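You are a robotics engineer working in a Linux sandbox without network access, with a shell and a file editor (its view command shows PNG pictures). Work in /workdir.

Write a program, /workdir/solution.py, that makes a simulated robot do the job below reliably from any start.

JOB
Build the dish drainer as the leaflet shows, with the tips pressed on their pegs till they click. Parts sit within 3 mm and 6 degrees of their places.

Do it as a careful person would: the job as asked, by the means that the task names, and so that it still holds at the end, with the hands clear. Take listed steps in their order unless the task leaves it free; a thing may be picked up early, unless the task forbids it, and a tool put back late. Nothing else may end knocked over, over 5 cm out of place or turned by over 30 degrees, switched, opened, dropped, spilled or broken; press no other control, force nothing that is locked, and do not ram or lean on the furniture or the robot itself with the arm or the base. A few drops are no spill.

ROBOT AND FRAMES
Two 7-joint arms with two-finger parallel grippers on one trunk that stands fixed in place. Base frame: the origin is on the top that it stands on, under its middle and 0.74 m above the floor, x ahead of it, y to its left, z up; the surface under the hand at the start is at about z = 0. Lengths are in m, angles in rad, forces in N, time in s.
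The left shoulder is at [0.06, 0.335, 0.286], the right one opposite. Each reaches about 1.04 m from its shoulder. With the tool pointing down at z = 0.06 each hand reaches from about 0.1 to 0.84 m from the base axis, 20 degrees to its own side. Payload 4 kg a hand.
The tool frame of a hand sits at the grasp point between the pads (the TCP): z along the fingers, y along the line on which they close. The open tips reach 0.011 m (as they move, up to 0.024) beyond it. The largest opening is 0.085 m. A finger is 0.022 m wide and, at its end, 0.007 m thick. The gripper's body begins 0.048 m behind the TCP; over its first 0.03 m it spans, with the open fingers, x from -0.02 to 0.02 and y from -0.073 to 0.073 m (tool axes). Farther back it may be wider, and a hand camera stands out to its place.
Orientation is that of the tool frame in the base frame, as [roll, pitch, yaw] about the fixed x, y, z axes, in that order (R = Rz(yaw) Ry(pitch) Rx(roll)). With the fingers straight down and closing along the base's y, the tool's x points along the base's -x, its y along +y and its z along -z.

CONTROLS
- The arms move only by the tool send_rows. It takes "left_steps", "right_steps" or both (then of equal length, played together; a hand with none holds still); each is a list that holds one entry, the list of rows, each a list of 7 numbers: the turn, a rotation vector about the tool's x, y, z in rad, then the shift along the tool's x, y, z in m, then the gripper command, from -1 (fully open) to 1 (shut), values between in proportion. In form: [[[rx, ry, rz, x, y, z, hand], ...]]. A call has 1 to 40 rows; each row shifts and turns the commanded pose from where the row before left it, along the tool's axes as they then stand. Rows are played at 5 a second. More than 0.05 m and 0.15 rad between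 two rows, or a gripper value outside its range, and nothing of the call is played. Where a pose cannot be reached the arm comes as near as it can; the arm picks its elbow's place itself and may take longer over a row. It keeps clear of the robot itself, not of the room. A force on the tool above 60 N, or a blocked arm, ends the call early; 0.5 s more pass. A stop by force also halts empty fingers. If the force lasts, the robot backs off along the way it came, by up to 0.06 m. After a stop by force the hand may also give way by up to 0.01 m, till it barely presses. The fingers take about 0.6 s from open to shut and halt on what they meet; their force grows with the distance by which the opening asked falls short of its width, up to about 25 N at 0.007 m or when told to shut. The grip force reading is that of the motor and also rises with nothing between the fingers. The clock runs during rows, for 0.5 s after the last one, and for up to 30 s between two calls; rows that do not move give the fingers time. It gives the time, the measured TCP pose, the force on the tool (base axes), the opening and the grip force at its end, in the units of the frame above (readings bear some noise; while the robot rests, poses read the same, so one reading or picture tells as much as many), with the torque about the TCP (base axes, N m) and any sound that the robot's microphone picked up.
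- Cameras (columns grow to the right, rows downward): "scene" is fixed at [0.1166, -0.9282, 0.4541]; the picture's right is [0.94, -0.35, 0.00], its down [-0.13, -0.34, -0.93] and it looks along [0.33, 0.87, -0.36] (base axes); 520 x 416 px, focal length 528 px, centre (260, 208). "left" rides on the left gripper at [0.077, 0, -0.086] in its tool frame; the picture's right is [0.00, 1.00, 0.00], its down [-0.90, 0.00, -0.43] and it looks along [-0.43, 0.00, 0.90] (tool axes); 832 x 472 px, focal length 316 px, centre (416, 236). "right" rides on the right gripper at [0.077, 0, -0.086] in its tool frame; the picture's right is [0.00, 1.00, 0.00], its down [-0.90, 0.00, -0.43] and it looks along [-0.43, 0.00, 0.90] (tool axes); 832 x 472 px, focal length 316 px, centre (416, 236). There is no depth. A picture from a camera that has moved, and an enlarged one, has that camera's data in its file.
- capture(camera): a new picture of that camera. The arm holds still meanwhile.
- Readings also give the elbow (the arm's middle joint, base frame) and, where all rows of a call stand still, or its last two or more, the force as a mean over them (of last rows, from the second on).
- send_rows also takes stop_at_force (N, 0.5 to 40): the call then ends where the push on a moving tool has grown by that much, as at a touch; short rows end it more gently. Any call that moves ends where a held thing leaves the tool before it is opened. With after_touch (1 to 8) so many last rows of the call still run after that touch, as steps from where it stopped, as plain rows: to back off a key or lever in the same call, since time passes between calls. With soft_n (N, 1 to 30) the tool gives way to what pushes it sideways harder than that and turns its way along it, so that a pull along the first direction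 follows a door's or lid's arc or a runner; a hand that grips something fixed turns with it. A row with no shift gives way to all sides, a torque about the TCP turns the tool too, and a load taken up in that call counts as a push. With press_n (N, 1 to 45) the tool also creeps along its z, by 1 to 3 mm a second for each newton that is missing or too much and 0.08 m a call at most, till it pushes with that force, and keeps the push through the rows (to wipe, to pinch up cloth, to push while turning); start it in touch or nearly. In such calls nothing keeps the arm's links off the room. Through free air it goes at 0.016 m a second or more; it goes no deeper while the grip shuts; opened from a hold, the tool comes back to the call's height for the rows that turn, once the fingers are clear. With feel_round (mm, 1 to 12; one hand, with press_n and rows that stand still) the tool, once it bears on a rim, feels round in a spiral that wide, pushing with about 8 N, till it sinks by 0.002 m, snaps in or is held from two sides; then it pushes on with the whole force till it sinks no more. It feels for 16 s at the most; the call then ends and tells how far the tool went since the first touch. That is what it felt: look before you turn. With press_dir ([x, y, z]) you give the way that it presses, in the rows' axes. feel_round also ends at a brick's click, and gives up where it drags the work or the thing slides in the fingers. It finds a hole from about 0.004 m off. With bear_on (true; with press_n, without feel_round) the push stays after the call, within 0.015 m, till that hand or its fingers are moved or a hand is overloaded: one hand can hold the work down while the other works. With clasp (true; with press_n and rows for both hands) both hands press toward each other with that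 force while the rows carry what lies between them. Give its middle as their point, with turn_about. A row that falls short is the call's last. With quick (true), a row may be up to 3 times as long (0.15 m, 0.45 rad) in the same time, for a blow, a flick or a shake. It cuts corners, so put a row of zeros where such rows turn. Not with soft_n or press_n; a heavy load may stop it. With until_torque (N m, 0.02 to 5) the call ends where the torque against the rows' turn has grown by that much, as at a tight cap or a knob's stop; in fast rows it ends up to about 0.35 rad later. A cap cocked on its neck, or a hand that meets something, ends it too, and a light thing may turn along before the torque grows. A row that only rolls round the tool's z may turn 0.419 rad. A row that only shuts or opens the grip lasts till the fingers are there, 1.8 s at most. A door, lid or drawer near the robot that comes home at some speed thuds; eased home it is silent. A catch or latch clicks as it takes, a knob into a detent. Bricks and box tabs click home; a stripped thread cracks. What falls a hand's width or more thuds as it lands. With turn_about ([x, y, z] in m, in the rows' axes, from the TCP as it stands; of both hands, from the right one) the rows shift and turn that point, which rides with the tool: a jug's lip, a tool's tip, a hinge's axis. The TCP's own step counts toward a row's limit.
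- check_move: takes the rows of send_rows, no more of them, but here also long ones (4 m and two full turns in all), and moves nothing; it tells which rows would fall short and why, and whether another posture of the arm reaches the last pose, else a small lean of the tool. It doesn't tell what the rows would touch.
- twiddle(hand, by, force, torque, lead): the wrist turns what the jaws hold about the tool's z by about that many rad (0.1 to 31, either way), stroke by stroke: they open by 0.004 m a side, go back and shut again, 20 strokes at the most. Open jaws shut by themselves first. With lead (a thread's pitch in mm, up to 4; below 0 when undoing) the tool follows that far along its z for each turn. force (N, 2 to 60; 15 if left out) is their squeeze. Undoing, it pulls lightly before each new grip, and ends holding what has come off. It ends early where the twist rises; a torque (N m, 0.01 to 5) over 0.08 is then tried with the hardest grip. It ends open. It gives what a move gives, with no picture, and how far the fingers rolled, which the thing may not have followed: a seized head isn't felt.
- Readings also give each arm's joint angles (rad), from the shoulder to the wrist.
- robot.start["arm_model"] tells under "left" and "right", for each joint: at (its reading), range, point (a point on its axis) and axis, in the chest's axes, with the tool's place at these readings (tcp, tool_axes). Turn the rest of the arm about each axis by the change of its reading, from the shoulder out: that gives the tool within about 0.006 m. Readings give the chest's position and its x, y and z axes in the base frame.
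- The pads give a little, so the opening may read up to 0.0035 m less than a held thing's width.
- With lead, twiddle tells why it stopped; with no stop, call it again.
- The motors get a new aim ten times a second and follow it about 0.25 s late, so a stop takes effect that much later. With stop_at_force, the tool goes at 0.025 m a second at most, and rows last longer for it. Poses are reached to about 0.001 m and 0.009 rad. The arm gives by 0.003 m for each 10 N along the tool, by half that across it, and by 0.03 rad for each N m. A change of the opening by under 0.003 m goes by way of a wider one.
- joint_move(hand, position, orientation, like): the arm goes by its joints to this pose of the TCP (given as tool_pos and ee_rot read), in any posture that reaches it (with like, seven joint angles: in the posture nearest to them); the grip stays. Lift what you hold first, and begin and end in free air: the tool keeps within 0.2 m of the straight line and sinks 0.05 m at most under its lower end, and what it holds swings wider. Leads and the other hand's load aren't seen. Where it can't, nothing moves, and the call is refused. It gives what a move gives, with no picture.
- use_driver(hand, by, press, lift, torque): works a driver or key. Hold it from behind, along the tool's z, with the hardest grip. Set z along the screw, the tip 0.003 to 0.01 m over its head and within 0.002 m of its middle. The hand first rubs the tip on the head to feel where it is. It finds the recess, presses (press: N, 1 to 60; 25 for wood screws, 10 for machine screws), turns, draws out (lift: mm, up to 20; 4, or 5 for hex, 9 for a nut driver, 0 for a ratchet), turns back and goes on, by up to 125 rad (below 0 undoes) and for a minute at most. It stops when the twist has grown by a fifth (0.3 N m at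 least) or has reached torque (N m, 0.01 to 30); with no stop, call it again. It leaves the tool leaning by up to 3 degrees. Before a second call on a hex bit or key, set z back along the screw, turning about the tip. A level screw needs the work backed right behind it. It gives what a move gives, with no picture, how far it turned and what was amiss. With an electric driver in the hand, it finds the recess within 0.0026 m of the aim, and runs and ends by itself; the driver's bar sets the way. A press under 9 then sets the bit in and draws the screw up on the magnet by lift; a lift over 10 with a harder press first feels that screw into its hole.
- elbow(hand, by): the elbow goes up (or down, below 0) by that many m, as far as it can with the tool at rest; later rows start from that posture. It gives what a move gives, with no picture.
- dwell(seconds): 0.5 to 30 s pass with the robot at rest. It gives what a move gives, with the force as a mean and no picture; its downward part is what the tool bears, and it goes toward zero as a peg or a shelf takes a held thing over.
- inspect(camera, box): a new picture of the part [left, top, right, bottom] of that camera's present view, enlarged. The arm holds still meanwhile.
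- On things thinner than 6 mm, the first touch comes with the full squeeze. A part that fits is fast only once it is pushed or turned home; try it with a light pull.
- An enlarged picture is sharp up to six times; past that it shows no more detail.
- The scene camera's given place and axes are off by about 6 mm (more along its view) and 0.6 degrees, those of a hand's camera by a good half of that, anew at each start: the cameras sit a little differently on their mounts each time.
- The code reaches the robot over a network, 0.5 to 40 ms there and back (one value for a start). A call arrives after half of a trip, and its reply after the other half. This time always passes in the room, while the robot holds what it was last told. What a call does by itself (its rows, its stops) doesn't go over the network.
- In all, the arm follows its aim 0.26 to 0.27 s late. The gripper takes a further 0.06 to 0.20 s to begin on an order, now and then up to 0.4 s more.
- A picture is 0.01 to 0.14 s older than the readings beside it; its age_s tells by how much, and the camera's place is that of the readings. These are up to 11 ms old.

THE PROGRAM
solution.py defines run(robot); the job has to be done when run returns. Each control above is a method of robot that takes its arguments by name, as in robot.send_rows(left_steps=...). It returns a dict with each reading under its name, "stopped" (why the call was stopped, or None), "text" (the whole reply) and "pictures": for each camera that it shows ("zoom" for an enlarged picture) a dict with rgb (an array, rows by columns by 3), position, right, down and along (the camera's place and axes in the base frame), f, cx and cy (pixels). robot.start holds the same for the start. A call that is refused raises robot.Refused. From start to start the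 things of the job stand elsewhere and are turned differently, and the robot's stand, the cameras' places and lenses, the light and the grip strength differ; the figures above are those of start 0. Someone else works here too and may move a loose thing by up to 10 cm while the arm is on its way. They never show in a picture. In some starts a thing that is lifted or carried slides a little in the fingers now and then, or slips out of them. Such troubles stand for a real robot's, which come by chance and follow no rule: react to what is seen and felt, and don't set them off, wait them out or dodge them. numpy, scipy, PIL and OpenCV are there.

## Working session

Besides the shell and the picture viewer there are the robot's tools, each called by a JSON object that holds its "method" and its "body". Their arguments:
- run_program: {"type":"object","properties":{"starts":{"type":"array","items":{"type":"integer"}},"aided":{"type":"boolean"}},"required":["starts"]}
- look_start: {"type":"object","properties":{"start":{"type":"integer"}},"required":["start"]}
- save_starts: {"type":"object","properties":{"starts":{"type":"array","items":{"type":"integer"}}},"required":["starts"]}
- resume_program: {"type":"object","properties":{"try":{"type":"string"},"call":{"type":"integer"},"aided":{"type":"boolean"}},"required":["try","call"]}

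Start 0 reads:
clock: 0.0
left_tool_pos: [0.4243, 0.1772, 0.3041]
left_ee_rot: [-3.142, 0.0, -3.141]
left_force: [0.9, 0.3, 0.1]
left_wrist_torque: [0.02, 0.0, -0.04]
left_opening: 0.0853
left_grip_force: 0.0
left_joint angles: [0.023, 0.255, -0.476, 1.606, 0.12, 1.311, 2.623]
left_elbow: [0.1639, 0.3336, 0.6957]
right_tool_pos: [0.4231, -0.1806, 0.3205]
right_ee_rot: [3.14, 0.002, 3.141]
right_force: [0.1, -0.2, -0.4]
right_wrist_torque: [-0.01, 0.0, 0.0]
right_opening: 0.0853
right_grip_force: 0.0
right_joint angles: [-0.339, 0.349, -1.005, 1.56, 0.298, 1.395, 2.449]
right_elbow: [0.1893, -0.3842, 0.6832]
chest position: [-0.0001, -0.0002, 0.2857]
chest axes: [[1.0, 0.0, 0.0], [0.0, 1.0, 0.0], [0.0, 0.0, 1.0]]
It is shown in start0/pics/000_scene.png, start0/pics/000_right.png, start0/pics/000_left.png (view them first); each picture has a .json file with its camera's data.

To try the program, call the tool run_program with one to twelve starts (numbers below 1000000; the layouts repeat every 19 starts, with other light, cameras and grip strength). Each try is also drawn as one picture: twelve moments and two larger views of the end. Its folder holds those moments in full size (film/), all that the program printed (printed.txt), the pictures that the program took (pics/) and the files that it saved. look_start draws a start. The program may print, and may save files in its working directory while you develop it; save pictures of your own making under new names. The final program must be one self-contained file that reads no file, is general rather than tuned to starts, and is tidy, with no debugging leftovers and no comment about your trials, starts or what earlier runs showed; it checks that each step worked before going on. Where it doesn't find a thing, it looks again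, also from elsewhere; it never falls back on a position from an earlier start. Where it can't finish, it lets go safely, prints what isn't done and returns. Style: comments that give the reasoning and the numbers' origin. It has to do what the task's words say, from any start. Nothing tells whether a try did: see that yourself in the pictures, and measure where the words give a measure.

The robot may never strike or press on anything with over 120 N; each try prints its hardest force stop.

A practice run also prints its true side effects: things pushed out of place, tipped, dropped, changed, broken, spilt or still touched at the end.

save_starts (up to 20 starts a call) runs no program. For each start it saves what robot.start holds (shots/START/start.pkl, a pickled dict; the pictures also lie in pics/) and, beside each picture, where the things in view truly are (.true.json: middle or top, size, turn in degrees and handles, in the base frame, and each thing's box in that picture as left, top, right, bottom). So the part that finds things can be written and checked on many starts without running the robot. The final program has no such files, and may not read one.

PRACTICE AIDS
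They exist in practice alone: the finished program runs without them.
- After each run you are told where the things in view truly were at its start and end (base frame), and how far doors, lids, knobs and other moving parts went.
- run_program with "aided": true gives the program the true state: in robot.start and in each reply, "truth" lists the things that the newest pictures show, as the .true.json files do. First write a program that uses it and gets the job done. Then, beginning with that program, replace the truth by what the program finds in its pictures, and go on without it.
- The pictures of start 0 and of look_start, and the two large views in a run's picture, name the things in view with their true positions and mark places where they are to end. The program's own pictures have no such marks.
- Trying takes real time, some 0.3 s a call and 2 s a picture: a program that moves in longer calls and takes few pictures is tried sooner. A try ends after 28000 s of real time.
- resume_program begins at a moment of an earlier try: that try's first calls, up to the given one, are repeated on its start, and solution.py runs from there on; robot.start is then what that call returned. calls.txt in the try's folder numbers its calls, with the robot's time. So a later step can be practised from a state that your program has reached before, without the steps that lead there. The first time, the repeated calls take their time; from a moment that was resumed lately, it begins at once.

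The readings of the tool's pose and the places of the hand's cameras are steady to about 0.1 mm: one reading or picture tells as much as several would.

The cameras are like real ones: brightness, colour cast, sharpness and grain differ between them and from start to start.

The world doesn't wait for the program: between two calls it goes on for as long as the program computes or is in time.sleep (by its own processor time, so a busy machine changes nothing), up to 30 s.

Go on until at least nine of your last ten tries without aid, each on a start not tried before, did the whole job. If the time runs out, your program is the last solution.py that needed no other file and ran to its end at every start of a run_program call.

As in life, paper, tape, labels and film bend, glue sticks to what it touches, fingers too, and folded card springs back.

```bash
cd /workdir; ls -laR . | head -50; cat start0/pics/*.json; nproc; free -g; python3 --version
```

```text
.:
total 16
drwxr-xr-x  4 agent agent 4096 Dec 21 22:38 .
drwxr-xr-x 22 root  root  4096 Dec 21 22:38 ..
drwxr-xr-x  2 agent agent 4096 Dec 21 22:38 pics
drwxr-xr-x  3 agent agent 4096 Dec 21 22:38 start0

./pics:
total 8
drwxr-xr-x 2 agent agent 4096 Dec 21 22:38 .
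drwxr-xr-x 4 agent agent 4096 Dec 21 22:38 ..

./start0:
total 12
drwxr-xr-x 3 agent agent 4096 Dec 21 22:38 .
drwxr-xr-x 4 agent agent 4096 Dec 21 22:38 ..
drwxr-xr-x 2 agent agent 4096 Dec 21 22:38 pics

./start0/pics:
total 1292
drwxr-xr-x 2 agent agent   4096 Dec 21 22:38 .
drwxr-xr-x 3 agent agent   4096 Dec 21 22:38 ..
-rw-r--r-- 1 agent agent    195 Jan  1  1970 000_left.json
-rw-r--r-- 1 agent agent 506786 Jan  1  1970 000_left.png
-rw-r--r-- 1 agent agent    195 Jan  1  1970 000_right.json
-rw-r--r-- 1 agent agent 471791 Jan  1  1970 000_right.png
-rw-r--r-- 1 agent agent    199 Jan  1  1970 000_scene.json
-rw-r--r-- 1 agent agent 318025 Jan  1  1970 000_scene.png
{"position": [0.3475, 0.1773, 0.3904], "right": [0.0003, 1.0, 0.0009], "down": [0.9034, -0.0007, 0.4289], "along": [0.4289, 0.0007, -0.9034], "f": 316.5, "cx": 416.0, "cy": 236.0, "age_s": 0.115}{"position": [0.3456, -0.1808, 0.4066], "right": [0.0011, 1.0, 0.0016], "down": [0.9028, -0.0017, 0.4299], "along": [0.4299, 0.001, -0.9028], "f": 316.5, "cx": 416.0, "cy": 236.0, "age_s": 0.103}{"position": [0.1166, -0.9282, 0.4541], "right": [0.9355, -0.3532, 0.0], "down": [-0.1267, -0.3356, -0.9334], "along": [0.3297, 0.8733, -0.3587], "f": 527.9, "cx": 260.0, "cy": 208.0, "age_s": 0.084}2
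               total        used        free      shared  buff/cache   available
Mem:               3           0           3           0           0           3
Swap:              0           0           0
Python 3.13.15
```

View /workdir/start0/pics/000_scene.png

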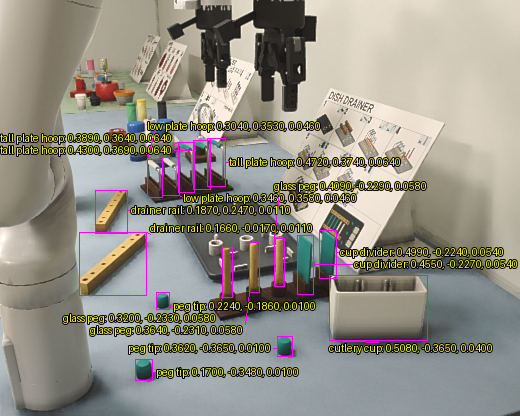

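View /workdir/start0/pics/000_right.png

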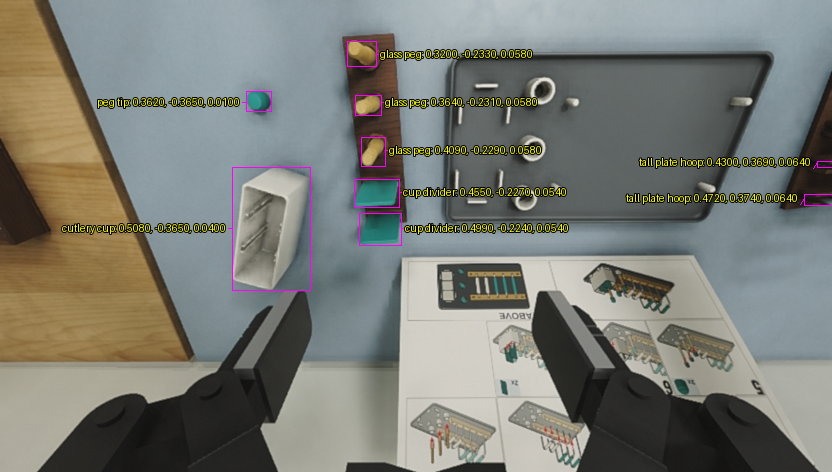

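View /workdir/start0/pics/000_left.png

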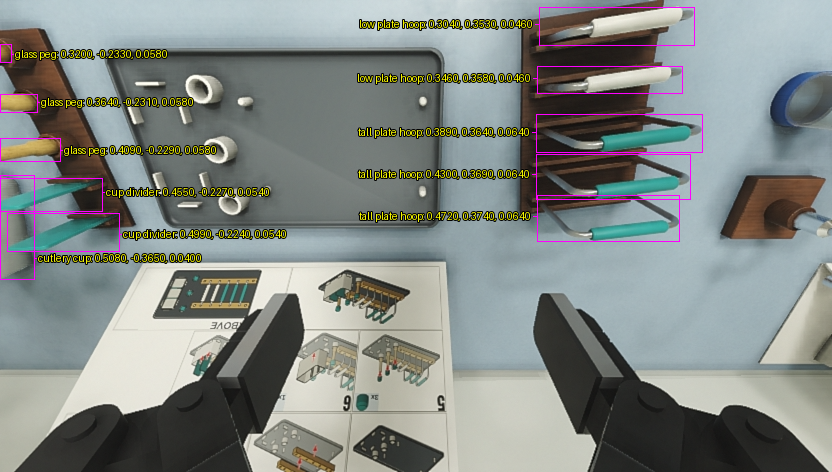

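{"method": "save_starts", "body": {"starts": [0,1,2,3,4,5,6,7,8,9,10,11,12,13,14,15,16,17,18]}}

```text
shots/0: start.pkl, pics/000_scene.true.json, pics/000_right.true.json, pics/000_left.true.json
shots/1: start.pkl, pics/000_scene.true.json, pics/000_right.true.json, pics/000_left.true.json
shots/2: start.pkl, pics/000_scene.true.json, pics/000_right.true.json, pics/000_left.true.json
shots/3: start.pkl, pics/000_scene.true.json, pics/000_right.true.json, pics/000_left.true.json
shots/4: start.pkl, pics/000_scene.true.json, pics/000_right.true.json, pics/000_left.true.json
shots/5: start.pkl, pics/000_scene.true.json, pics/000_right.true.json, pics/000_left.true.json
shots/6: start.pkl, pics/000_scene.true.json, pics/000_right.true.json, pics/000_left.true.json
shots/7: start.pkl, pics/000_scene.true.json, pics/000_right.true.json, pics/000_left.true.json
shots/8: start.pkl, pics/000_scene.true.json, pics/000_right.true.json, pics/000_left.true.json
shots/9: start.pkl, pics/000_scene.true.json, pics/000_right.true.json, pics/000_left.true.json
shots/10: start.pkl, pics/000_scene.true.json, pics/000_right.true.json, pics/000_left.true.json
shots/11: start.pkl, pics/000_scene.true.json, pics/000_right.true.json, pics/000_left.true.json
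shots/12: start.pkl, pics/000_scene.true.json, pics/000_right.true.json, pics/000_left.true.json
shots/13: start.pkl, pics/000_scene.true.json, pics/000_right.true.json, pics/000_left.true.json
shots/14: start.pkl, pics/000_scene.true.json, pics/000_right.true.json, pics/000_left.true.json
shots/15: start.pkl, pics/000_scene.true.json, pics/000_right.true.json, pics/000_left.true.json
shots/16: start.pkl, pics/000_scene.true.json, pics/000_right.true.json, pics/000_left.true.json
shots/17: start.pkl, pics/000_scene.true.json, pics/000_right.true.json, pics/000_left.true.json
shots/18: start.pkl, pics/000_scene.true.json, pics/000_right.true.json, pics/000_left.true.json
```

{"method": "look_start", "body": {"start": 1}}

```text
clock: 0.0
left_tool_pos: [0.422, 0.1829, 0.3636]
left_ee_rot: [3.141, 0.0, 3.141]
left_force: [0.0, 0.1, 0.8]
left_wrist_torque: [-0.02, 0.01, -0.01]
left_opening: 0.0852
left_grip_force: 0.0
left_joint angles: [-0.012, 0.222, -0.508, 1.456, 0.106, 1.492, 2.648]
left_elbow: [0.1506, 0.3367, 0.6999]
right_tool_pos: [0.4795, -0.2562, 0.287]
right_ee_rot: [-3.141, 0.0, -3.142]
right_force: [1.2, 0.9, 0.0]
right_wrist_torque: [0.0, 0.0, -0.02]
right_opening: 0.0852
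right_grip_force: 0.1
right_joint angles: [-0.571, 0.574, -1.227, 1.538, 0.545, 1.414, 2.45]
right_elbow: [0.2442, -0.4584, 0.6402]
chest position: [-0.0001, 0.0001, 0.2859]
chest axes: [[1.0, 0.0004, 0.0], [-0.0004, 1.0, 0.0], [0.0, 0.0, 1.0]]
pictures: runs/002_start1/pics/000_scene.png, runs/002_start1/pics/000_right.png, runs/002_start1/pics/000_left.png
```

```bash
cd /workdir; ls shots/0 shots/0/pics; for c in scene right left; do python3 -c "
import json;d=json.load(open('shots/0/pics/000_$c.true.json'));
print(type(d))
for t in (d if isinstance(d,list) else d.items()): print(t)"; done; python3 -c "
import pickle
d=pickle.load(open('shots/0/start.pkl','rb'))
for k,v in d.items():
    if k=='pictures':
        for c,p in v.items(): print(c,{a:(b.shape if a=='rgb' else b) for a,b in p.items()})
    else: print(k,':',v)
"; pip list 2>/dev/null
```

```text
shots/0:
pics
start.pkl

shots/0/pics:
000_left.json
000_left.png
000_left.true.json
000_right.json
000_right.png
000_right.true.json
000_scene.json
000_scene.png
000_scene.true.json
<class 'dict'>
('time_s', 0.0)
('things', [{'name': 'drainer rail', 'centre': [0.187, 0.247, 0.011], 'size': [0.214, 0.022, 0.022], 'yaw': 71.0, 'tilt': 0, 'foot_top_z': [0.0, 0.022], 'box': [95, 190, 127, 233]}, {'name': 'drainer rail', 'centre': [0.166, -0.017, 0.011], 'size': [0.214, 0.022, 0.022], 'yaw': -125.0, 'tilt': 0, 'foot_top_z': [0.0, 0.022], 'box': [79, 232, 146, 295]}, {'name': 'tall plate hoop', 'centre': [0.43, 0.369, 0.064], 'size': [0.107, 0.012, 0.111], 'yaw': -83.0, 'tilt': 2, 'foot_top_z': [0.008, 0.119], 'box': [193, 140, 210, 189]}, {'name': 'tall plate hoop', 'centre': [0.389, 0.364, 0.064], 'size': [0.107, 0.012, 0.111], 'yaw': -83.0, 'tilt': 2, 'foot_top_z': [0.008, 0.119], 'box': [178, 142, 194, 192]}, {'name':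 'tall plate hoop', 'centre': [0.472, 0.374, 0.064], 'size': [0.107, 0.012, 0.111], 'yaw': -83.0, 'tilt': 2, 'foot_top_z': [0.008, 0.119], 'box': [207, 138, 225, 186]}, {'name': 'low plate hoop', 'centre': [0.346, 0.358, 0.046], 'size': [0.107, 0.012, 0.076], 'yaw': -83.0, 'tilt': 0, 'foot_top_z': [0.008, 0.084], 'box': [162, 157, 179, 195]}, {'name': 'low plate hoop', 'centre': [0.304, 0.353, 0.046], 'size': [0.107, 0.012, 0.076], 'yaw': -83.0, 'tilt': 0, 'foot_top_z': [0.008, 0.084], 'box': [147, 159, 162, 197]}, {'name': 'glass peg', 'centre': [0.32, -0.233, 0.058], 'size': [0.016, 0.016, 0.1], 'yaw': 93.0, 'tilt': 0, 'foot_top_z': [0.008, 0.108], 'box': [222, 247, 232, 297]}, {'name': 'glass peg', 'centre': [0.364, -0.231, 0.058], 'size': [0.016, 0.016, 0.1], 'yaw': 93.0, 'tilt': 0, 'foot_top_z': [0.008, 0.108], 'box': [249, 242, 259, 292]}, {'name': 'glass peg', 'centre': [0.409, -0.229, 0.058], 'size': [0.016, 0.016, 0.1], 'yaw': 93.0, 'tilt': 0, 'foot_top_z': [0.008, 0.108], 'box': [274, 238, 284, 286]}, {'name': 'cutlery cup', 'centre': [0.508, -0.365, 0.04], 'size': [0.05, 0.13, 0.08], 'yaw': -109.0, 'tilt': 0, 'foot_top_z': [0.0, 0.08], 'box': [329, 275, 427, 340]}, {'name': 'cup divider', 'centre': [0.455, -0.227, 0.054], 'size': [0.042, 0.004, 0.092], 'yaw': -87.0, 'tilt': 2, 'foot_top_z': [0.008, 0.1], 'box': [297, 235, 313, 294]}, {'name': 'cup divider', 'centre': [0.499, -0.224, 0.054], 'size': [0.042, 0.004, 0.092], 'yaw': -87.0, 'tilt': 2, 'foot_top_z': [0.008, 0.1], 'box': [319, 230, 336, 278]}, {'name': 'peg tip', 'centre': [0.17, -0.348, 0.01], 'size': [0.021, 0.021, 0.02], 'yaw': 57.0, 'tilt': 0, 'foot_top_z': [0.0, 0.021], 'box': [135, 359, 152, 380]}, {'name': 'peg tip', 'centre': [0.224, -0.186, 0.01], 'size': [0.021, 0.021, 0.02], 'yaw': 172.0, 'tilt':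 0, 'foot_top_z': [0.0, 0.021], 'box': [156, 292, 169, 309]}, {'name': 'peg tip', 'centre': [0.362, -0.365, 0.01], 'size': [0.021, 0.021, 0.02], 'yaw': 87.0, 'tilt': 0, 'foot_top_z': [0.0, 0.021], 'box': [277, 336, 292, 356]}])
<class 'dict'>
('time_s', 0.0)
('things', [{'name': 'drainer rail', 'centre': [0.187, 0.247, 0.011], 'size': [0.214, 0.022, 0.022], 'yaw': 71.0, 'tilt': 0, 'foot_top_z': [0.0, 0.022]}, {'name': 'drainer rail', 'centre': [0.166, -0.017, 0.011], 'size': [0.214, 0.022, 0.022], 'yaw': -125.0, 'tilt': 0, 'foot_top_z': [0.0, 0.022]}, {'name': 'tall plate hoop', 'centre': [0.43, 0.369, 0.064], 'size': [0.107, 0.012, 0.111], 'yaw': -83.0, 'tilt': 2, 'foot_top_z': [0.008, 0.119], 'box': [817, 161, 832, 167]}, {'name': 'tall plate hoop', 'centre': [0.389, 0.364, 0.064], 'size': [0.107, 0.012, 0.111], 'yaw': -83.0, 'tilt': 2, 'foot_top_z': [0.008, 0.119]}, {'name': 'tall plate hoop', 'centre': [0.472, 0.374, 0.064], 'size': [0.107, 0.012, 0.111], 'yaw': -83.0, 'tilt': 2, 'foot_top_z': [0.008, 0.119], 'box': [804, 194, 832, 205]}, {'name': 'low plate hoop', 'centre': [0.346, 0.358, 0.046], 'size': [0.107, 0.012, 0.076], 'yaw': -83.0, 'tilt': 0, 'foot_top_z': [0.008, 0.084]}, {'name': 'low plate hoop', 'centre': [0.304, 0.353, 0.046], 'size': [0.107, 0.012, 0.076], 'yaw': -83.0, 'tilt': 0, 'foot_top_z': [0.008, 0.084]}, {'name': 'glass peg', 'centre': [0.32, -0.233, 0.058], 'size': [0.016, 0.016, 0.1], 'yaw': 93.0, 'tilt': 0, 'foot_top_z': [0.008, 0.108], 'box': [347, 41, 376, 66]}, {'name': 'glass peg', 'centre': [0.364, -0.231, 0.058], 'size': [0.016, 0.016, 0.1], 'yaw': 93.0, 'tilt': 0, 'foot_top_z': [0.008, 0.108], 'box': [355, 95, 381, 115]}, {'name': 'glass peg', 'centre': [0.409, -0.229, 0.058], 'size': [0.016, 0.016, 0.1], 'yaw': 93.0, 'tilt': 0, 'foot_top_z':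 [0.008, 0.108], 'box': [361, 137, 385, 166]}, {'name': 'cutlery cup', 'centre': [0.508, -0.365, 0.04], 'size': [0.05, 0.13, 0.08], 'yaw': -109.0, 'tilt': 0, 'foot_top_z': [0.0, 0.08], 'box': [232, 167, 310, 290]}, {'name': 'cup divider', 'centre': [0.455, -0.227, 0.054], 'size': [0.042, 0.004, 0.092], 'yaw': -87.0, 'tilt': 2, 'foot_top_z': [0.008, 0.1], 'box': [354, 179, 399, 207]}, {'name': 'cup divider', 'centre': [0.499, -0.224, 0.054], 'size': [0.042, 0.004, 0.092], 'yaw': -87.0, 'tilt': 2, 'foot_top_z': [0.008, 0.1], 'box': [359, 213, 401, 245]}, {'name': 'peg tip', 'centre': [0.17, -0.348, 0.01], 'size': [0.021, 0.021, 0.02], 'yaw': 57.0, 'tilt': 0, 'foot_top_z': [0.0, 0.021]}, {'name': 'peg tip', 'centre': [0.224, -0.186, 0.01], 'size': [0.021, 0.021, 0.02], 'yaw': 172.0, 'tilt': 0, 'foot_top_z': [0.0, 0.021]}, {'name': 'peg tip', 'centre': [0.362, -0.365, 0.01], 'size': [0.021, 0.021, 0.02], 'yaw': 87.0, 'tilt': 0, 'foot_top_z': [0.0, 0.021], 'box': [246, 91, 271, 111]}])
<class 'dict'>
('time_s', 0.0)
('things', [{'name': 'drainer rail', 'centre': [0.187, 0.247, 0.011], 'size': [0.214, 0.022, 0.022], 'yaw': 71.0, 'tilt': 0, 'foot_top_z': [0.0, 0.022]}, {'name': 'drainer rail', 'centre': [0.166, -0.017, 0.011], 'size': [0.214, 0.022, 0.022], 'yaw': -125.0, 'tilt': 0, 'foot_top_z': [0.0, 0.022]}, {'name': 'tall plate hoop', 'centre': [0.43, 0.369, 0.064], 'size': [0.107, 0.012, 0.111], 'yaw': -83.0, 'tilt': 2, 'foot_top_z': [0.008, 0.119], 'box': [536, 154, 690, 199]}, {'name': 'tall plate hoop', 'centre': [0.389, 0.364, 0.064], 'size': [0.107, 0.012, 0.111], 'yaw': -83.0, 'tilt': 2, 'foot_top_z': [0.008, 0.119], 'box': [536, 114, 702, 152]}, {'name': 'tall plate hoop', 'centre': [0.472, 0.374, 0.064], 'size': [0.107, 0.012, 0.111], 'yaw': -83.0, 'tilt': 2, 'foot_top_z':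 [0.008, 0.119], 'box': [537, 195, 679, 241]}, {'name': 'low plate hoop', 'centre': [0.346, 0.358, 0.046], 'size': [0.107, 0.012, 0.076], 'yaw': -83.0, 'tilt': 0, 'foot_top_z': [0.008, 0.084], 'box': [537, 66, 682, 93]}, {'name': 'low plate hoop', 'centre': [0.304, 0.353, 0.046], 'size': [0.107, 0.012, 0.076], 'yaw': -83.0, 'tilt': 0, 'foot_top_z': [0.008, 0.084], 'box': [539, 7, 694, 45]}, {'name': 'glass peg', 'centre': [0.32, -0.233, 0.058], 'size': [0.016, 0.016, 0.1], 'yaw': 93.0, 'tilt': 0, 'foot_top_z': [0.008, 0.108], 'box': [0, 44, 11, 62]}, {'name': 'glass peg', 'centre': [0.364, -0.231, 0.058], 'size': [0.016, 0.016, 0.1], 'yaw': 93.0, 'tilt': 0, 'foot_top_z': [0.008, 0.108], 'box': [0, 94, 37, 112]}, {'name': 'glass peg', 'centre': [0.409, -0.229, 0.058], 'size': [0.016, 0.016, 0.1], 'yaw': 93.0, 'tilt': 0, 'foot_top_z': [0.008, 0.108], 'box': [0, 138, 60, 161]}, {'name': 'cutlery cup', 'centre': [0.508, -0.365, 0.04], 'size': [0.05, 0.13, 0.08], 'yaw': -109.0, 'tilt': 0, 'foot_top_z': [0.0, 0.08], 'box': [0, 175, 34, 279]}, {'name': 'cup divider', 'centre': [0.455, -0.227, 0.054], 'size': [0.042, 0.004, 0.092], 'yaw': -87.0, 'tilt': 2, 'foot_top_z': [0.008, 0.1], 'box': [0, 178, 102, 211]}, {'name': 'cup divider', 'centre': [0.499, -0.224, 0.054], 'size': [0.042, 0.004, 0.092], 'yaw': -87.0, 'tilt': 2, 'foot_top_z': [0.008, 0.1], 'box': [7, 213, 119, 251]}, {'name': 'peg tip', 'centre': [0.17, -0.348, 0.01], 'size': [0.021, 0.021, 0.02], 'yaw': 57.0, 'tilt': 0, 'foot_top_z': [0.0, 0.021]}, {'name': 'peg tip', 'centre': [0.224, -0.186, 0.01], 'size': [0.021, 0.021, 0.02], 'yaw': 172.0, 'tilt': 0, 'foot_top_z': [0.0, 0.021]}, {'name': 'peg tip', 'centre': [0.362, -0.365, 0.01], 'size': [0.021, 0.021, 0.02], 'yaw': 87.0, 'tilt': 0, 'foot_top_z': [0.0, 0.021]}])
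stopped : None
text : clock: 0.0
left_tool_pos: [0.4243, 0.1772, 0.3041]
left_ee_rot: [-3.142, 0.0, -3.141]
left_force: [0.9, 0.3, 0.1]
left_wrist_torque: [0.02, 0.0, -0.04]
left_opening: 0.0853
left_grip_force: 0.0
left_joint angles: [0.023, 0.255, -0.476, 1.606, 0.12, 1.311, 2.623]
left_elbow: [0.1639, 0.3336, 0.6957]
right_tool_pos: [0.4231, -0.1806, 0.3205]
right_ee_rot: [3.14, 0.002, 3.141]
right_force: [0.1, -0.2, -0.4]
right_wrist_torque: [-0.01, 0.0, 0.0]
right_opening: 0.0853
right_grip_force: 0.0
right_joint angles: [-0.339, 0.349, -1.005, 1.56, 0.298, 1.395, 2.449]
right_elbow: [0.1893, -0.3842, 0.6832]
chest position: [-0.0001, -0.0002, 0.2857]
chest axes: [[1.0, 0.0, 0.0], [0.0, 1.0, 0.0], [0.0, 0.0, 1.0]]
clock : 0.0
left_tool_pos : [0.4243, 0.1772, 0.3041]
left_ee_rot : [-3.142, 0.0, -3.141]
left_force : [0.9, 0.3, 0.1]
left_wrist_torque : [0.02, 0.0, -0.04]
left_opening : 0.0853
left_grip_force : 0.0
left_joint angles : [0.023, 0.255, -0.476, 1.606, 0.12, 1.311, 2.623]
left_elbow : [0.1639, 0.3336, 0.6957]
right_tool_pos : [0.4231, -0.1806, 0.3205]
right_ee_rot : [3.14, 0.002, 3.141]
right_force : [0.1, -0.2, -0.4]
right_wrist_torque : [-0.01, 0.0, 0.0]
right_opening : 0.0853
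right_grip_force : 0.0
right_joint angles : [-0.339, 0.349, -1.005, 1.56, 0.298, 1.395, 2.449]
right_elbow : [0.1893, -0.3842, 0.6832]
chest position : [-0.0001, -0.0002, 0.2857]
chest axes : [[1.0, 0.0, 0.0], [0.0, 1.0, 0.0], [0.0, 0.0, 1.0]]
scene {'position': array([ 0.1166, -0.9282,  0.4541]), 'right': array([ 0.9355, -0.3532,  0.    ]), 'down': array([-0.1267, -0.3356, -0.9334]), 'along': array([ 0.3297,  0.8733, -0.3587]), 'f': 527.9, 'cx': 260.0, 'cy': 208.0, 'age_s': 0.084, 'rgb': (416, 520, 3)}
right {'position': array([ 0.3456, -0.1808,  0.4066]), 'right': array([0.0011, 1.    , 0.0016]), 'down': array([ 0.9028, -0.0017,  0.4299]), 'along': array([ 0.4299,  0.001 , -0.9028]), 'f': 316.5, 'cx': 416.0, 'cy': 236.0, 'age_s': 0.103, 'rgb': (472, 832, 3)}
left {'position': array([0.3475, 0.1773, 0.3904]), 'right': array([3.e-04, 1.e+00, 9.e-04]), 'down': array([ 9.034e-01, -7.000e-04,  4.289e-01]), 'along': array([ 4.289e-01,  7.000e-04, -9.034e-01]), 'f': 316.5, 'cx': 416.0, 'cy': 236.0, 'age_s': 0.115, 'rgb': (472, 832, 3)}
arm_model : {'left': {'at': [0.02339, 0.25534, -0.47717, 1.60483, 0.12025, 1.31057, 2.62323], 'range': [[-3.05433, 3.05433], [-2.19911, 2.19911], [-3.05433, 3.05433], [0.03491, 2.53073], [-3.05433, 3.05433], [-2.04204, 2.04204], [-3.05433, 3.05433]], 'point': [[0.06, 0.33, -0.1283], [0.0601, 0.3354, 0.0], [0.1134, 0.3405, 0.2036], [0.1636, 0.3337, 0.4079], [0.3356, 0.2283, 0.355], [0.4244, 0.1774, 0.3278], [0.4243, 0.1772, 0.1603]], 'axis': [[0.0, 0.0, -1.0], [0.0234, 0.9997, 0.0], [0.2525, -0.0059, 0.9676], [0.4651, 0.8776, -0.116], [0.8394, -0.4788, -0.2573], [0.4955, 0.8686, 0.0], [0.0, 0.0, -1.0]], 'slides': [False, False, False, False, False, False, False], 'tcp': [0.4243, 0.1772, 0.0183], 'tool_axes': [[-1.0, 0.0, 0.0], [0.0, 1.0, 0.0], [0.0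, 0.0, -1.0]]}, 'right': {'at': [-0.33807, 0.34941, -1.00618, 1.5612, 0.2981, 1.39434, 2.44817], 'range': [[-3.05433, 3.05433], [-2.19911, 2.19911], [-3.05433, 3.05433], [0.03491, 2.53073], [-3.05433, 3.05433], [-2.04204, 2.04204], [-3.05433, 3.05433]], 'point': [[0.06, -0.33, -0.1283], [0.0582, -0.3351, 0.0], [0.1241, -0.365, 0.1977], [0.1884, -0.384, 0.3972], [0.3426, -0.2479, 0.3627], [0.4228, -0.1812, 0.3443], [0.4228, -0.1809, 0.1768]], 'axis': [[0.0, 0.0, 1.0], [0.3316, 0.9434, 0.0], [-0.323, 0.1135, -0.9395], [-0.5714, 0.768, 0.2893], [-0.7575, -0.6292, 0.1742], [-0.6389, 0.7693, 0.0], [-0.001, -0.0009, 1.0]], 'slides': [False, False, False, False, False, False, False], 'tcp': [0.423, -0.1807, 0.0348], 'tool_axes': [[-1.0, 0.0004, -0.001], [0.0004, 1.0, 0.0009], [0.001, 0.0009, -1.0]]}}
```

View /workdir/runs/002_start1/pics/000_scene.png

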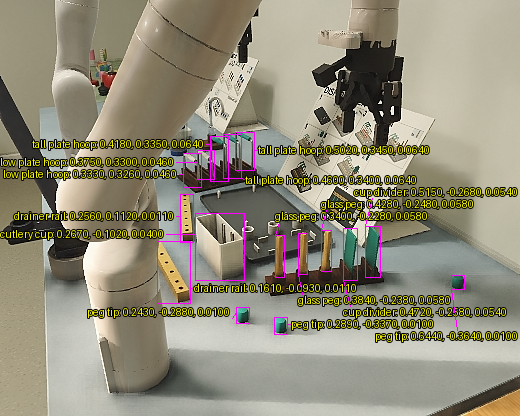

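```bash
cd /workdir; mkdir -p dev tmp; cat > dev/mont.py <<'E'
import pickle, numpy as np, cv2, json
from PIL import Image
ims=[]
for s in range(19):
    d=pickle.load(open(f'shots/{s}/start.pkl','rb'))
    im=d['pictures']['scene']['rgb'].copy()
    cv2.putText(im,str(s),(5,25),0,0.9,(255,0,0),2)
    ims.append(im)
ims.append(np.zeros_like(ims[0]))
for k in range(2):
    sub=ims[k*10:k*10+10]+[np.zeros_like(ims[0])]*2
    Image.fromarray(np.vstack([np.hstack(sub[i*4:i*4+4]) for i in range(3)])).save(f'tmp/scenes{k}.png')
for s in range(19):
    d=json.load(open(f'shots/{s}/pics/000_scene.true.json'))
    print(s, '; '.join(f"{t['name'].split()[0][:4]+t['name'].split()[-1][:4]} {t['centre'][0]:.2f},{t['centre'][1]:.2f},{t['yaw']:.0f}" for t in d['things']))
E
python3 dev/mont.py
```

```text
0 drairail 0.19,0.25,71; drairail 0.17,-0.02,-125; tallhoop 0.43,0.37,-83; tallhoop 0.39,0.36,-83; tallhoop 0.47,0.37,-83; lowhoop 0.35,0.36,-83; lowhoop 0.30,0.35,-83; glaspeg 0.32,-0.23,93; glaspeg 0.36,-0.23,93; glaspeg 0.41,-0.23,93; cutlcup 0.51,-0.36,-109; cupdivi 0.46,-0.23,-87; cupdivi 0.50,-0.22,-87; pegtip 0.17,-0.35,57; pegtip 0.22,-0.19,172; pegtip 0.36,-0.36,87
1 drairail 0.26,0.11,-104; drairail 0.16,-0.09,-88; tallhoop 0.46,0.34,-83; tallhoop 0.42,0.34,-83; tallhoop 0.50,0.34,-83; lowhoop 0.38,0.33,-83; lowhoop 0.33,0.33,-83; glaspeg 0.34,-0.23,77; glaspeg 0.38,-0.24,77; glaspeg 0.43,-0.25,77; cutlcup 0.27,-0.10,4; cupdivi 0.47,-0.26,-103; cupdivi 0.52,-0.27,-103; pegtip 0.29,-0.34,-123; pegtip 0.24,-0.29,-174; pegtip 0.64,-0.36,156
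2 drairail 0.19,0.16,69; tallhoop 0.45,0.34,-88; tallhoop 0.41,0.33,-88; tallhoop 0.50,0.34,-88; lowhoop 0.37,0.33,-88; lowhoop 0.33,0.33,-88; glaspeg 0.34,-0.21,90; glaspeg 0.38,-0.21,90; glaspeg 0.43,-0.21,90; cutlcup 0.38,-0.41,52; cupdivi 0.47,-0.21,-90; cupdivi 0.52,-0.21,-90; pegtip 0.41,-0.28,-35; pegtip 0.50,-0.30,-126; hoophold 0.41,0.33,-88; dishleaf 0.66,0.07,-90
3 drairail 0.15,-0.20,-83; tallhoop 0.47,0.35,-84; tallhoop 0.43,0.34,-84; tallhoop 0.51,0.35,-84; lowhoop 0.39,0.34,-84; lowhoop 0.35,0.34,-84; glaspeg 0.38,-0.25,101; glaspeg 0.42,-0.24,101; glaspeg 0.47,-0.23,101; cutlcup 0.36,-0.36,-107; cupdivi 0.51,-0.22,-79; cupdivi 0.56,-0.21,-79; pegtip 0.24,-0.23,-76; pegtip 0.25,-0.40,167; pegtip 0.60,-0.33,139; hoophold 0.43,0.34,-84
4 drairail 0.20,0.14,31; drairail 0.19,-0.13,-49; tallhoop 0.49,0.27,-81; tallhoop 0.45,0.27,-81; tallhoop 0.54,0.28,-81; lowhoop 0.41,0.26,-81; lowhoop 0.37,0.25,-81; glaspeg 0.32,-0.34,104; glaspeg 0.36,-0.33,104; glaspeg 0.40,-0.32,104; cutlcup 0.40,-0.46,163; cupdivi 0.45,-0.31,-76; cupdivi 0.49,-0.30,-76; pegtip 0.57,-0.41,73; pegtip 0.64,-0.38,13; pegtip 0.30,-0.57,62
5 drairail 0.11,0.03,108; drairail 0.21,0.03,-83; tallhoop 0.44,0.38,-72; tallhoop 0.40,0.37,-72; tallhoop 0.48,0.39,-72; lowhoop 0.35,0.35,-72; lowhoop 0.32,0.34,-72; glaspeg 0.28,-0.20,91; glaspeg 0.33,-0.20,91; glaspeg 0.37,-0.19,91; cutlcup 0.36,-0.35,-147; cupdivi 0.42,-0.19,-89; cupdivi 0.46,-0.19,-89; pegtip 0.20,-0.42,-123; pegtip 0.51,-0.30,132; pegtip 0.27,-0.32,-81
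6 drairail 0.22,0.22,-83; drairail 0.15,-0.09,-83; tallhoop 0.47,0.32,-80; tallhoop 0.43,0.31,-80; tallhoop 0.51,0.33,-80; lowhoop 0.38,0.30,-80; lowhoop 0.34,0.29,-80; glaspeg 0.31,-0.21,86; glaspeg 0.35,-0.21,86; glaspeg 0.40,-0.21,86; cutlcup 0.61,-0.28,103; cupdivi 0.44,-0.22,-94; cupdivi 0.48,-0.22,-94; pegtip 0.49,-0.37,105; pegtip 0.43,-0.34,146; pegtip 0.16,-0.27,-40
7 drairail 0.18,0.17,16; drairail 0.17,-0.04,135; tallhoop 0.35,0.33,-87; tallhoop 0.31,0.33,-87; tallhoop 0.39,0.34,-87; lowhoop 0.27,0.33,-87; lowhoop 0.22,0.33,-87; glaspeg 0.32,-0.23,96; glaspeg 0.36,-0.23,96; glaspeg 0.41,-0.22,96; cutlcup 0.51,-0.40,-142; cupdivi 0.45,-0.22,-84; cupdivi 0.50,-0.21,-84; pegtip 0.22,-0.21,-40; pegtip 0.22,-0.32,98; pegtip 0.62,-0.23,70
8 drairail 0.21,-0.09,-96; tallhoop 0.40,0.29,-114; tallhoop 0.36,0.30,-114; tallhoop 0.43,0.27,-114; lowhoop 0.32,0.32,-114; lowhoop 0.28,0.34,-114; glaspeg 0.27,-0.25,89; glaspeg 0.32,-0.25,89; glaspeg 0.36,-0.25,89; cutlcup 0.26,-0.51,38; cupdivi 0.41,-0.25,-91; cupdivi 0.45,-0.25,-91; pegtip 0.15,-0.25,-111; pegtip 0.46,-0.32,142; pegtip 0.26,-0.34,115; peghold 0.36,-0.25,-91
9 drairail 0.18,-0.03,179; drairail 0.14,-0.19,28; tallhoop 0.44,0.15,-97; tallhoop 0.40,0.16,-97; tallhoop 0.48,0.15,-97; lowhoop 0.36,0.16,-97; lowhoop 0.32,0.17,-97; glaspeg 0.34,-0.41,91; glaspeg 0.39,-0.41,91; glaspeg 0.43,-0.41,91; cutlcup 0.44,-0.53,18; cupdivi 0.48,-0.41,-89; cupdivi 0.52,-0.40,-89; pegtip 0.29,-0.58,119; pegtip 0.68,-0.41,-61; pegtip 0.32,-0.63,-162
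10 drairail 0.18,-0.10,132; drairail 0.15,-0.31,-84; tallhoop 0.43,0.23,-75; tallhoop 0.39,0.21,-75; tallhoop 0.47,0.24,-75; lowhoop 0.35,0.20,-75; lowhoop 0.31,0.19,-75; glaspeg 0.33,-0.29,90; glaspeg 0.37,-0.29,90; glaspeg 0.42,-0.29,90; cutlcup 0.62,-0.43,104; cupdivi 0.46,-0.29,-90; cupdivi 0.51,-0.29,-90; pegtip 0.48,-0.50,12; pegtip 0.45,-0.40,-52; pegtip 0.40,-0.39,-111
11 drairail 0.15,0.10,30; drairail 0.14,-0.33,84; tallhoop 0.46,0.23,-89; tallhoop 0.41,0.23,-89; tallhoop 0.50,0.23,-89; lowhoop 0.37,0.23,-89; lowhoop 0.33,0.23,-89; glaspeg 0.30,-0.34,103; glaspeg 0.34,-0.33,103; glaspeg 0.39,-0.32,103; cutlcup 0.35,-0.54,-118; cupdivi 0.43,-0.31,-77; cupdivi 0.48,-0.30,-77; pegtip 0.22,-0.12,-7; pegtip 0.41,-0.44,179; pegtip 0.22,-0.35,-120
12 drairail 0.19,0.13,38; drairail 0.27,-0.12,-91; tallhoop 0.55,0.34,-105; tallhoop 0.51,0.35,-105; tallhoop 0.59,0.33,-105; lowhoop 0.47,0.36,-105; lowhoop 0.43,0.38,-105; glaspeg 0.34,-0.21,86; glaspeg 0.39,-0.22,86; glaspeg 0.43,-0.22,86; cutlcup 0.31,-0.37,145; cupdivi 0.48,-0.22,-94; cupdivi 0.52,-0.23,-94; pegtip 0.17,-0.03,-106; pegtip 0.18,0.01,3; pegtip 0.50,-0.39,-163
13 drairail 0.26,-0.07,93; drairail 0.18,-0.23,-87; tallhoop 0.43,0.13,-98; tallhoop 0.39,0.14,-98; tallhoop 0.47,0.12,-98; lowhoop 0.34,0.14,-98; lowhoop 0.30,0.15,-98; glaspeg 0.36,-0.43,94; glaspeg 0.40,-0.42,94; glaspeg 0.45,-0.42,94; cutlcup 0.43,-0.56,-134; cupdivi 0.49,-0.42,-86; cupdivi 0.54,-0.41,-86; pegtip 0.25,-0.59,73; pegtip 0.21,-0.49,2; pegtip 0.25,-0.21,88
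14 drairail 0.22,0.10,111; drairail 0.18,-0.19,-115; tallhoop 0.40,0.32,-81; tallhoop 0.35,0.32,-81; tallhoop 0.44,0.33,-81; lowhoop 0.31,0.31,-81; lowhoop 0.27,0.30,-81; glaspeg 0.36,-0.20,86; glaspeg 0.40,-0.20,86; glaspeg 0.45,-0.21,86; cutlcup 0.60,-0.32,87; cupdivi 0.49,-0.21,-94; cupdivi 0.54,-0.21,-94; pegtip 0.37,-0.34,73; pegtip 0.44,-0.35,-137; pegtip 0.46,-0.30,-41
15 drairail 0.23,0.29,98; drairail 0.21,-0.06,-42; tallhoop 0.48,0.35,-94; tallhoop 0.44,0.35,-94; tallhoop 0.52,0.34,-94; lowhoop 0.40,0.35,-94; lowhoop 0.35,0.36,-94; glaspeg 0.32,-0.20,79; glaspeg 0.36,-0.21,79; glaspeg 0.41,-0.22,79; cutlcup 0.54,-0.39,42; cupdivi 0.45,-0.23,-101; cupdivi 0.49,-0.23,-101; pegtip 0.30,-0.32,5; pegtip 0.38,-0.34,-122; pegtip 0.26,-0.38,-28
16 drairail 0.20,0.13,-41; drairail 0.12,-0.15,44; tallhoop 0.44,0.41,-84; tallhoop 0.40,0.40,-84; tallhoop 0.48,0.41,-84; lowhoop 0.36,0.40,-84; lowhoop 0.32,0.39,-84; glaspeg 0.37,-0.10,87; glaspeg 0.41,-0.11,87; glaspeg 0.46,-0.11,87; cutlcup 0.39,-0.26,170; cupdivi 0.50,-0.11,-93; cupdivi 0.55,-0.11,-93; pegtip 0.31,-0.08,-42; pegtip 0.29,-0.27,-41; peghold 0.46,-0.11,-93
17 drairail 0.15,0.07,53; drairail 0.19,-0.21,-125; tallhoop 0.46,0.28,-117; tallhoop 0.42,0.30,-117; tallhoop 0.50,0.26,-117; lowhoop 0.38,0.32,-117; lowhoop 0.35,0.34,-117; glaspeg 0.31,-0.26,91; glaspeg 0.36,-0.26,91; glaspeg 0.40,-0.26,91; cutlcup 0.53,-0.36,69; cupdivi 0.45,-0.26,-89; cupdivi 0.49,-0.25,-89; pegtip 0.36,-0.32,81; pegtip 0.35,-0.39,124; pegtip 0.47,-0.45,165
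18 drairail 0.18,0.13,-33; drairail 0.16,-0.09,161; tallhoop 0.39,0.30,-88; tallhoop 0.35,0.30,-88; tallhoop 0.43,0.30,-88; lowhoop 0.31,0.30,-88; lowhoop 0.26,0.29,-88; glaspeg 0.29,-0.27,73; glaspeg 0.33,-0.28,73; glaspeg 0.38,-0.29,73; cutlcup 0.48,-0.45,132; cupdivi 0.42,-0.30,-107; cupdivi 0.46,-0.32,-107; pegtip 0.27,-0.42,115; pegtip 0.60,-0.28,-62; pegtip 0.16,-0.23,114
```

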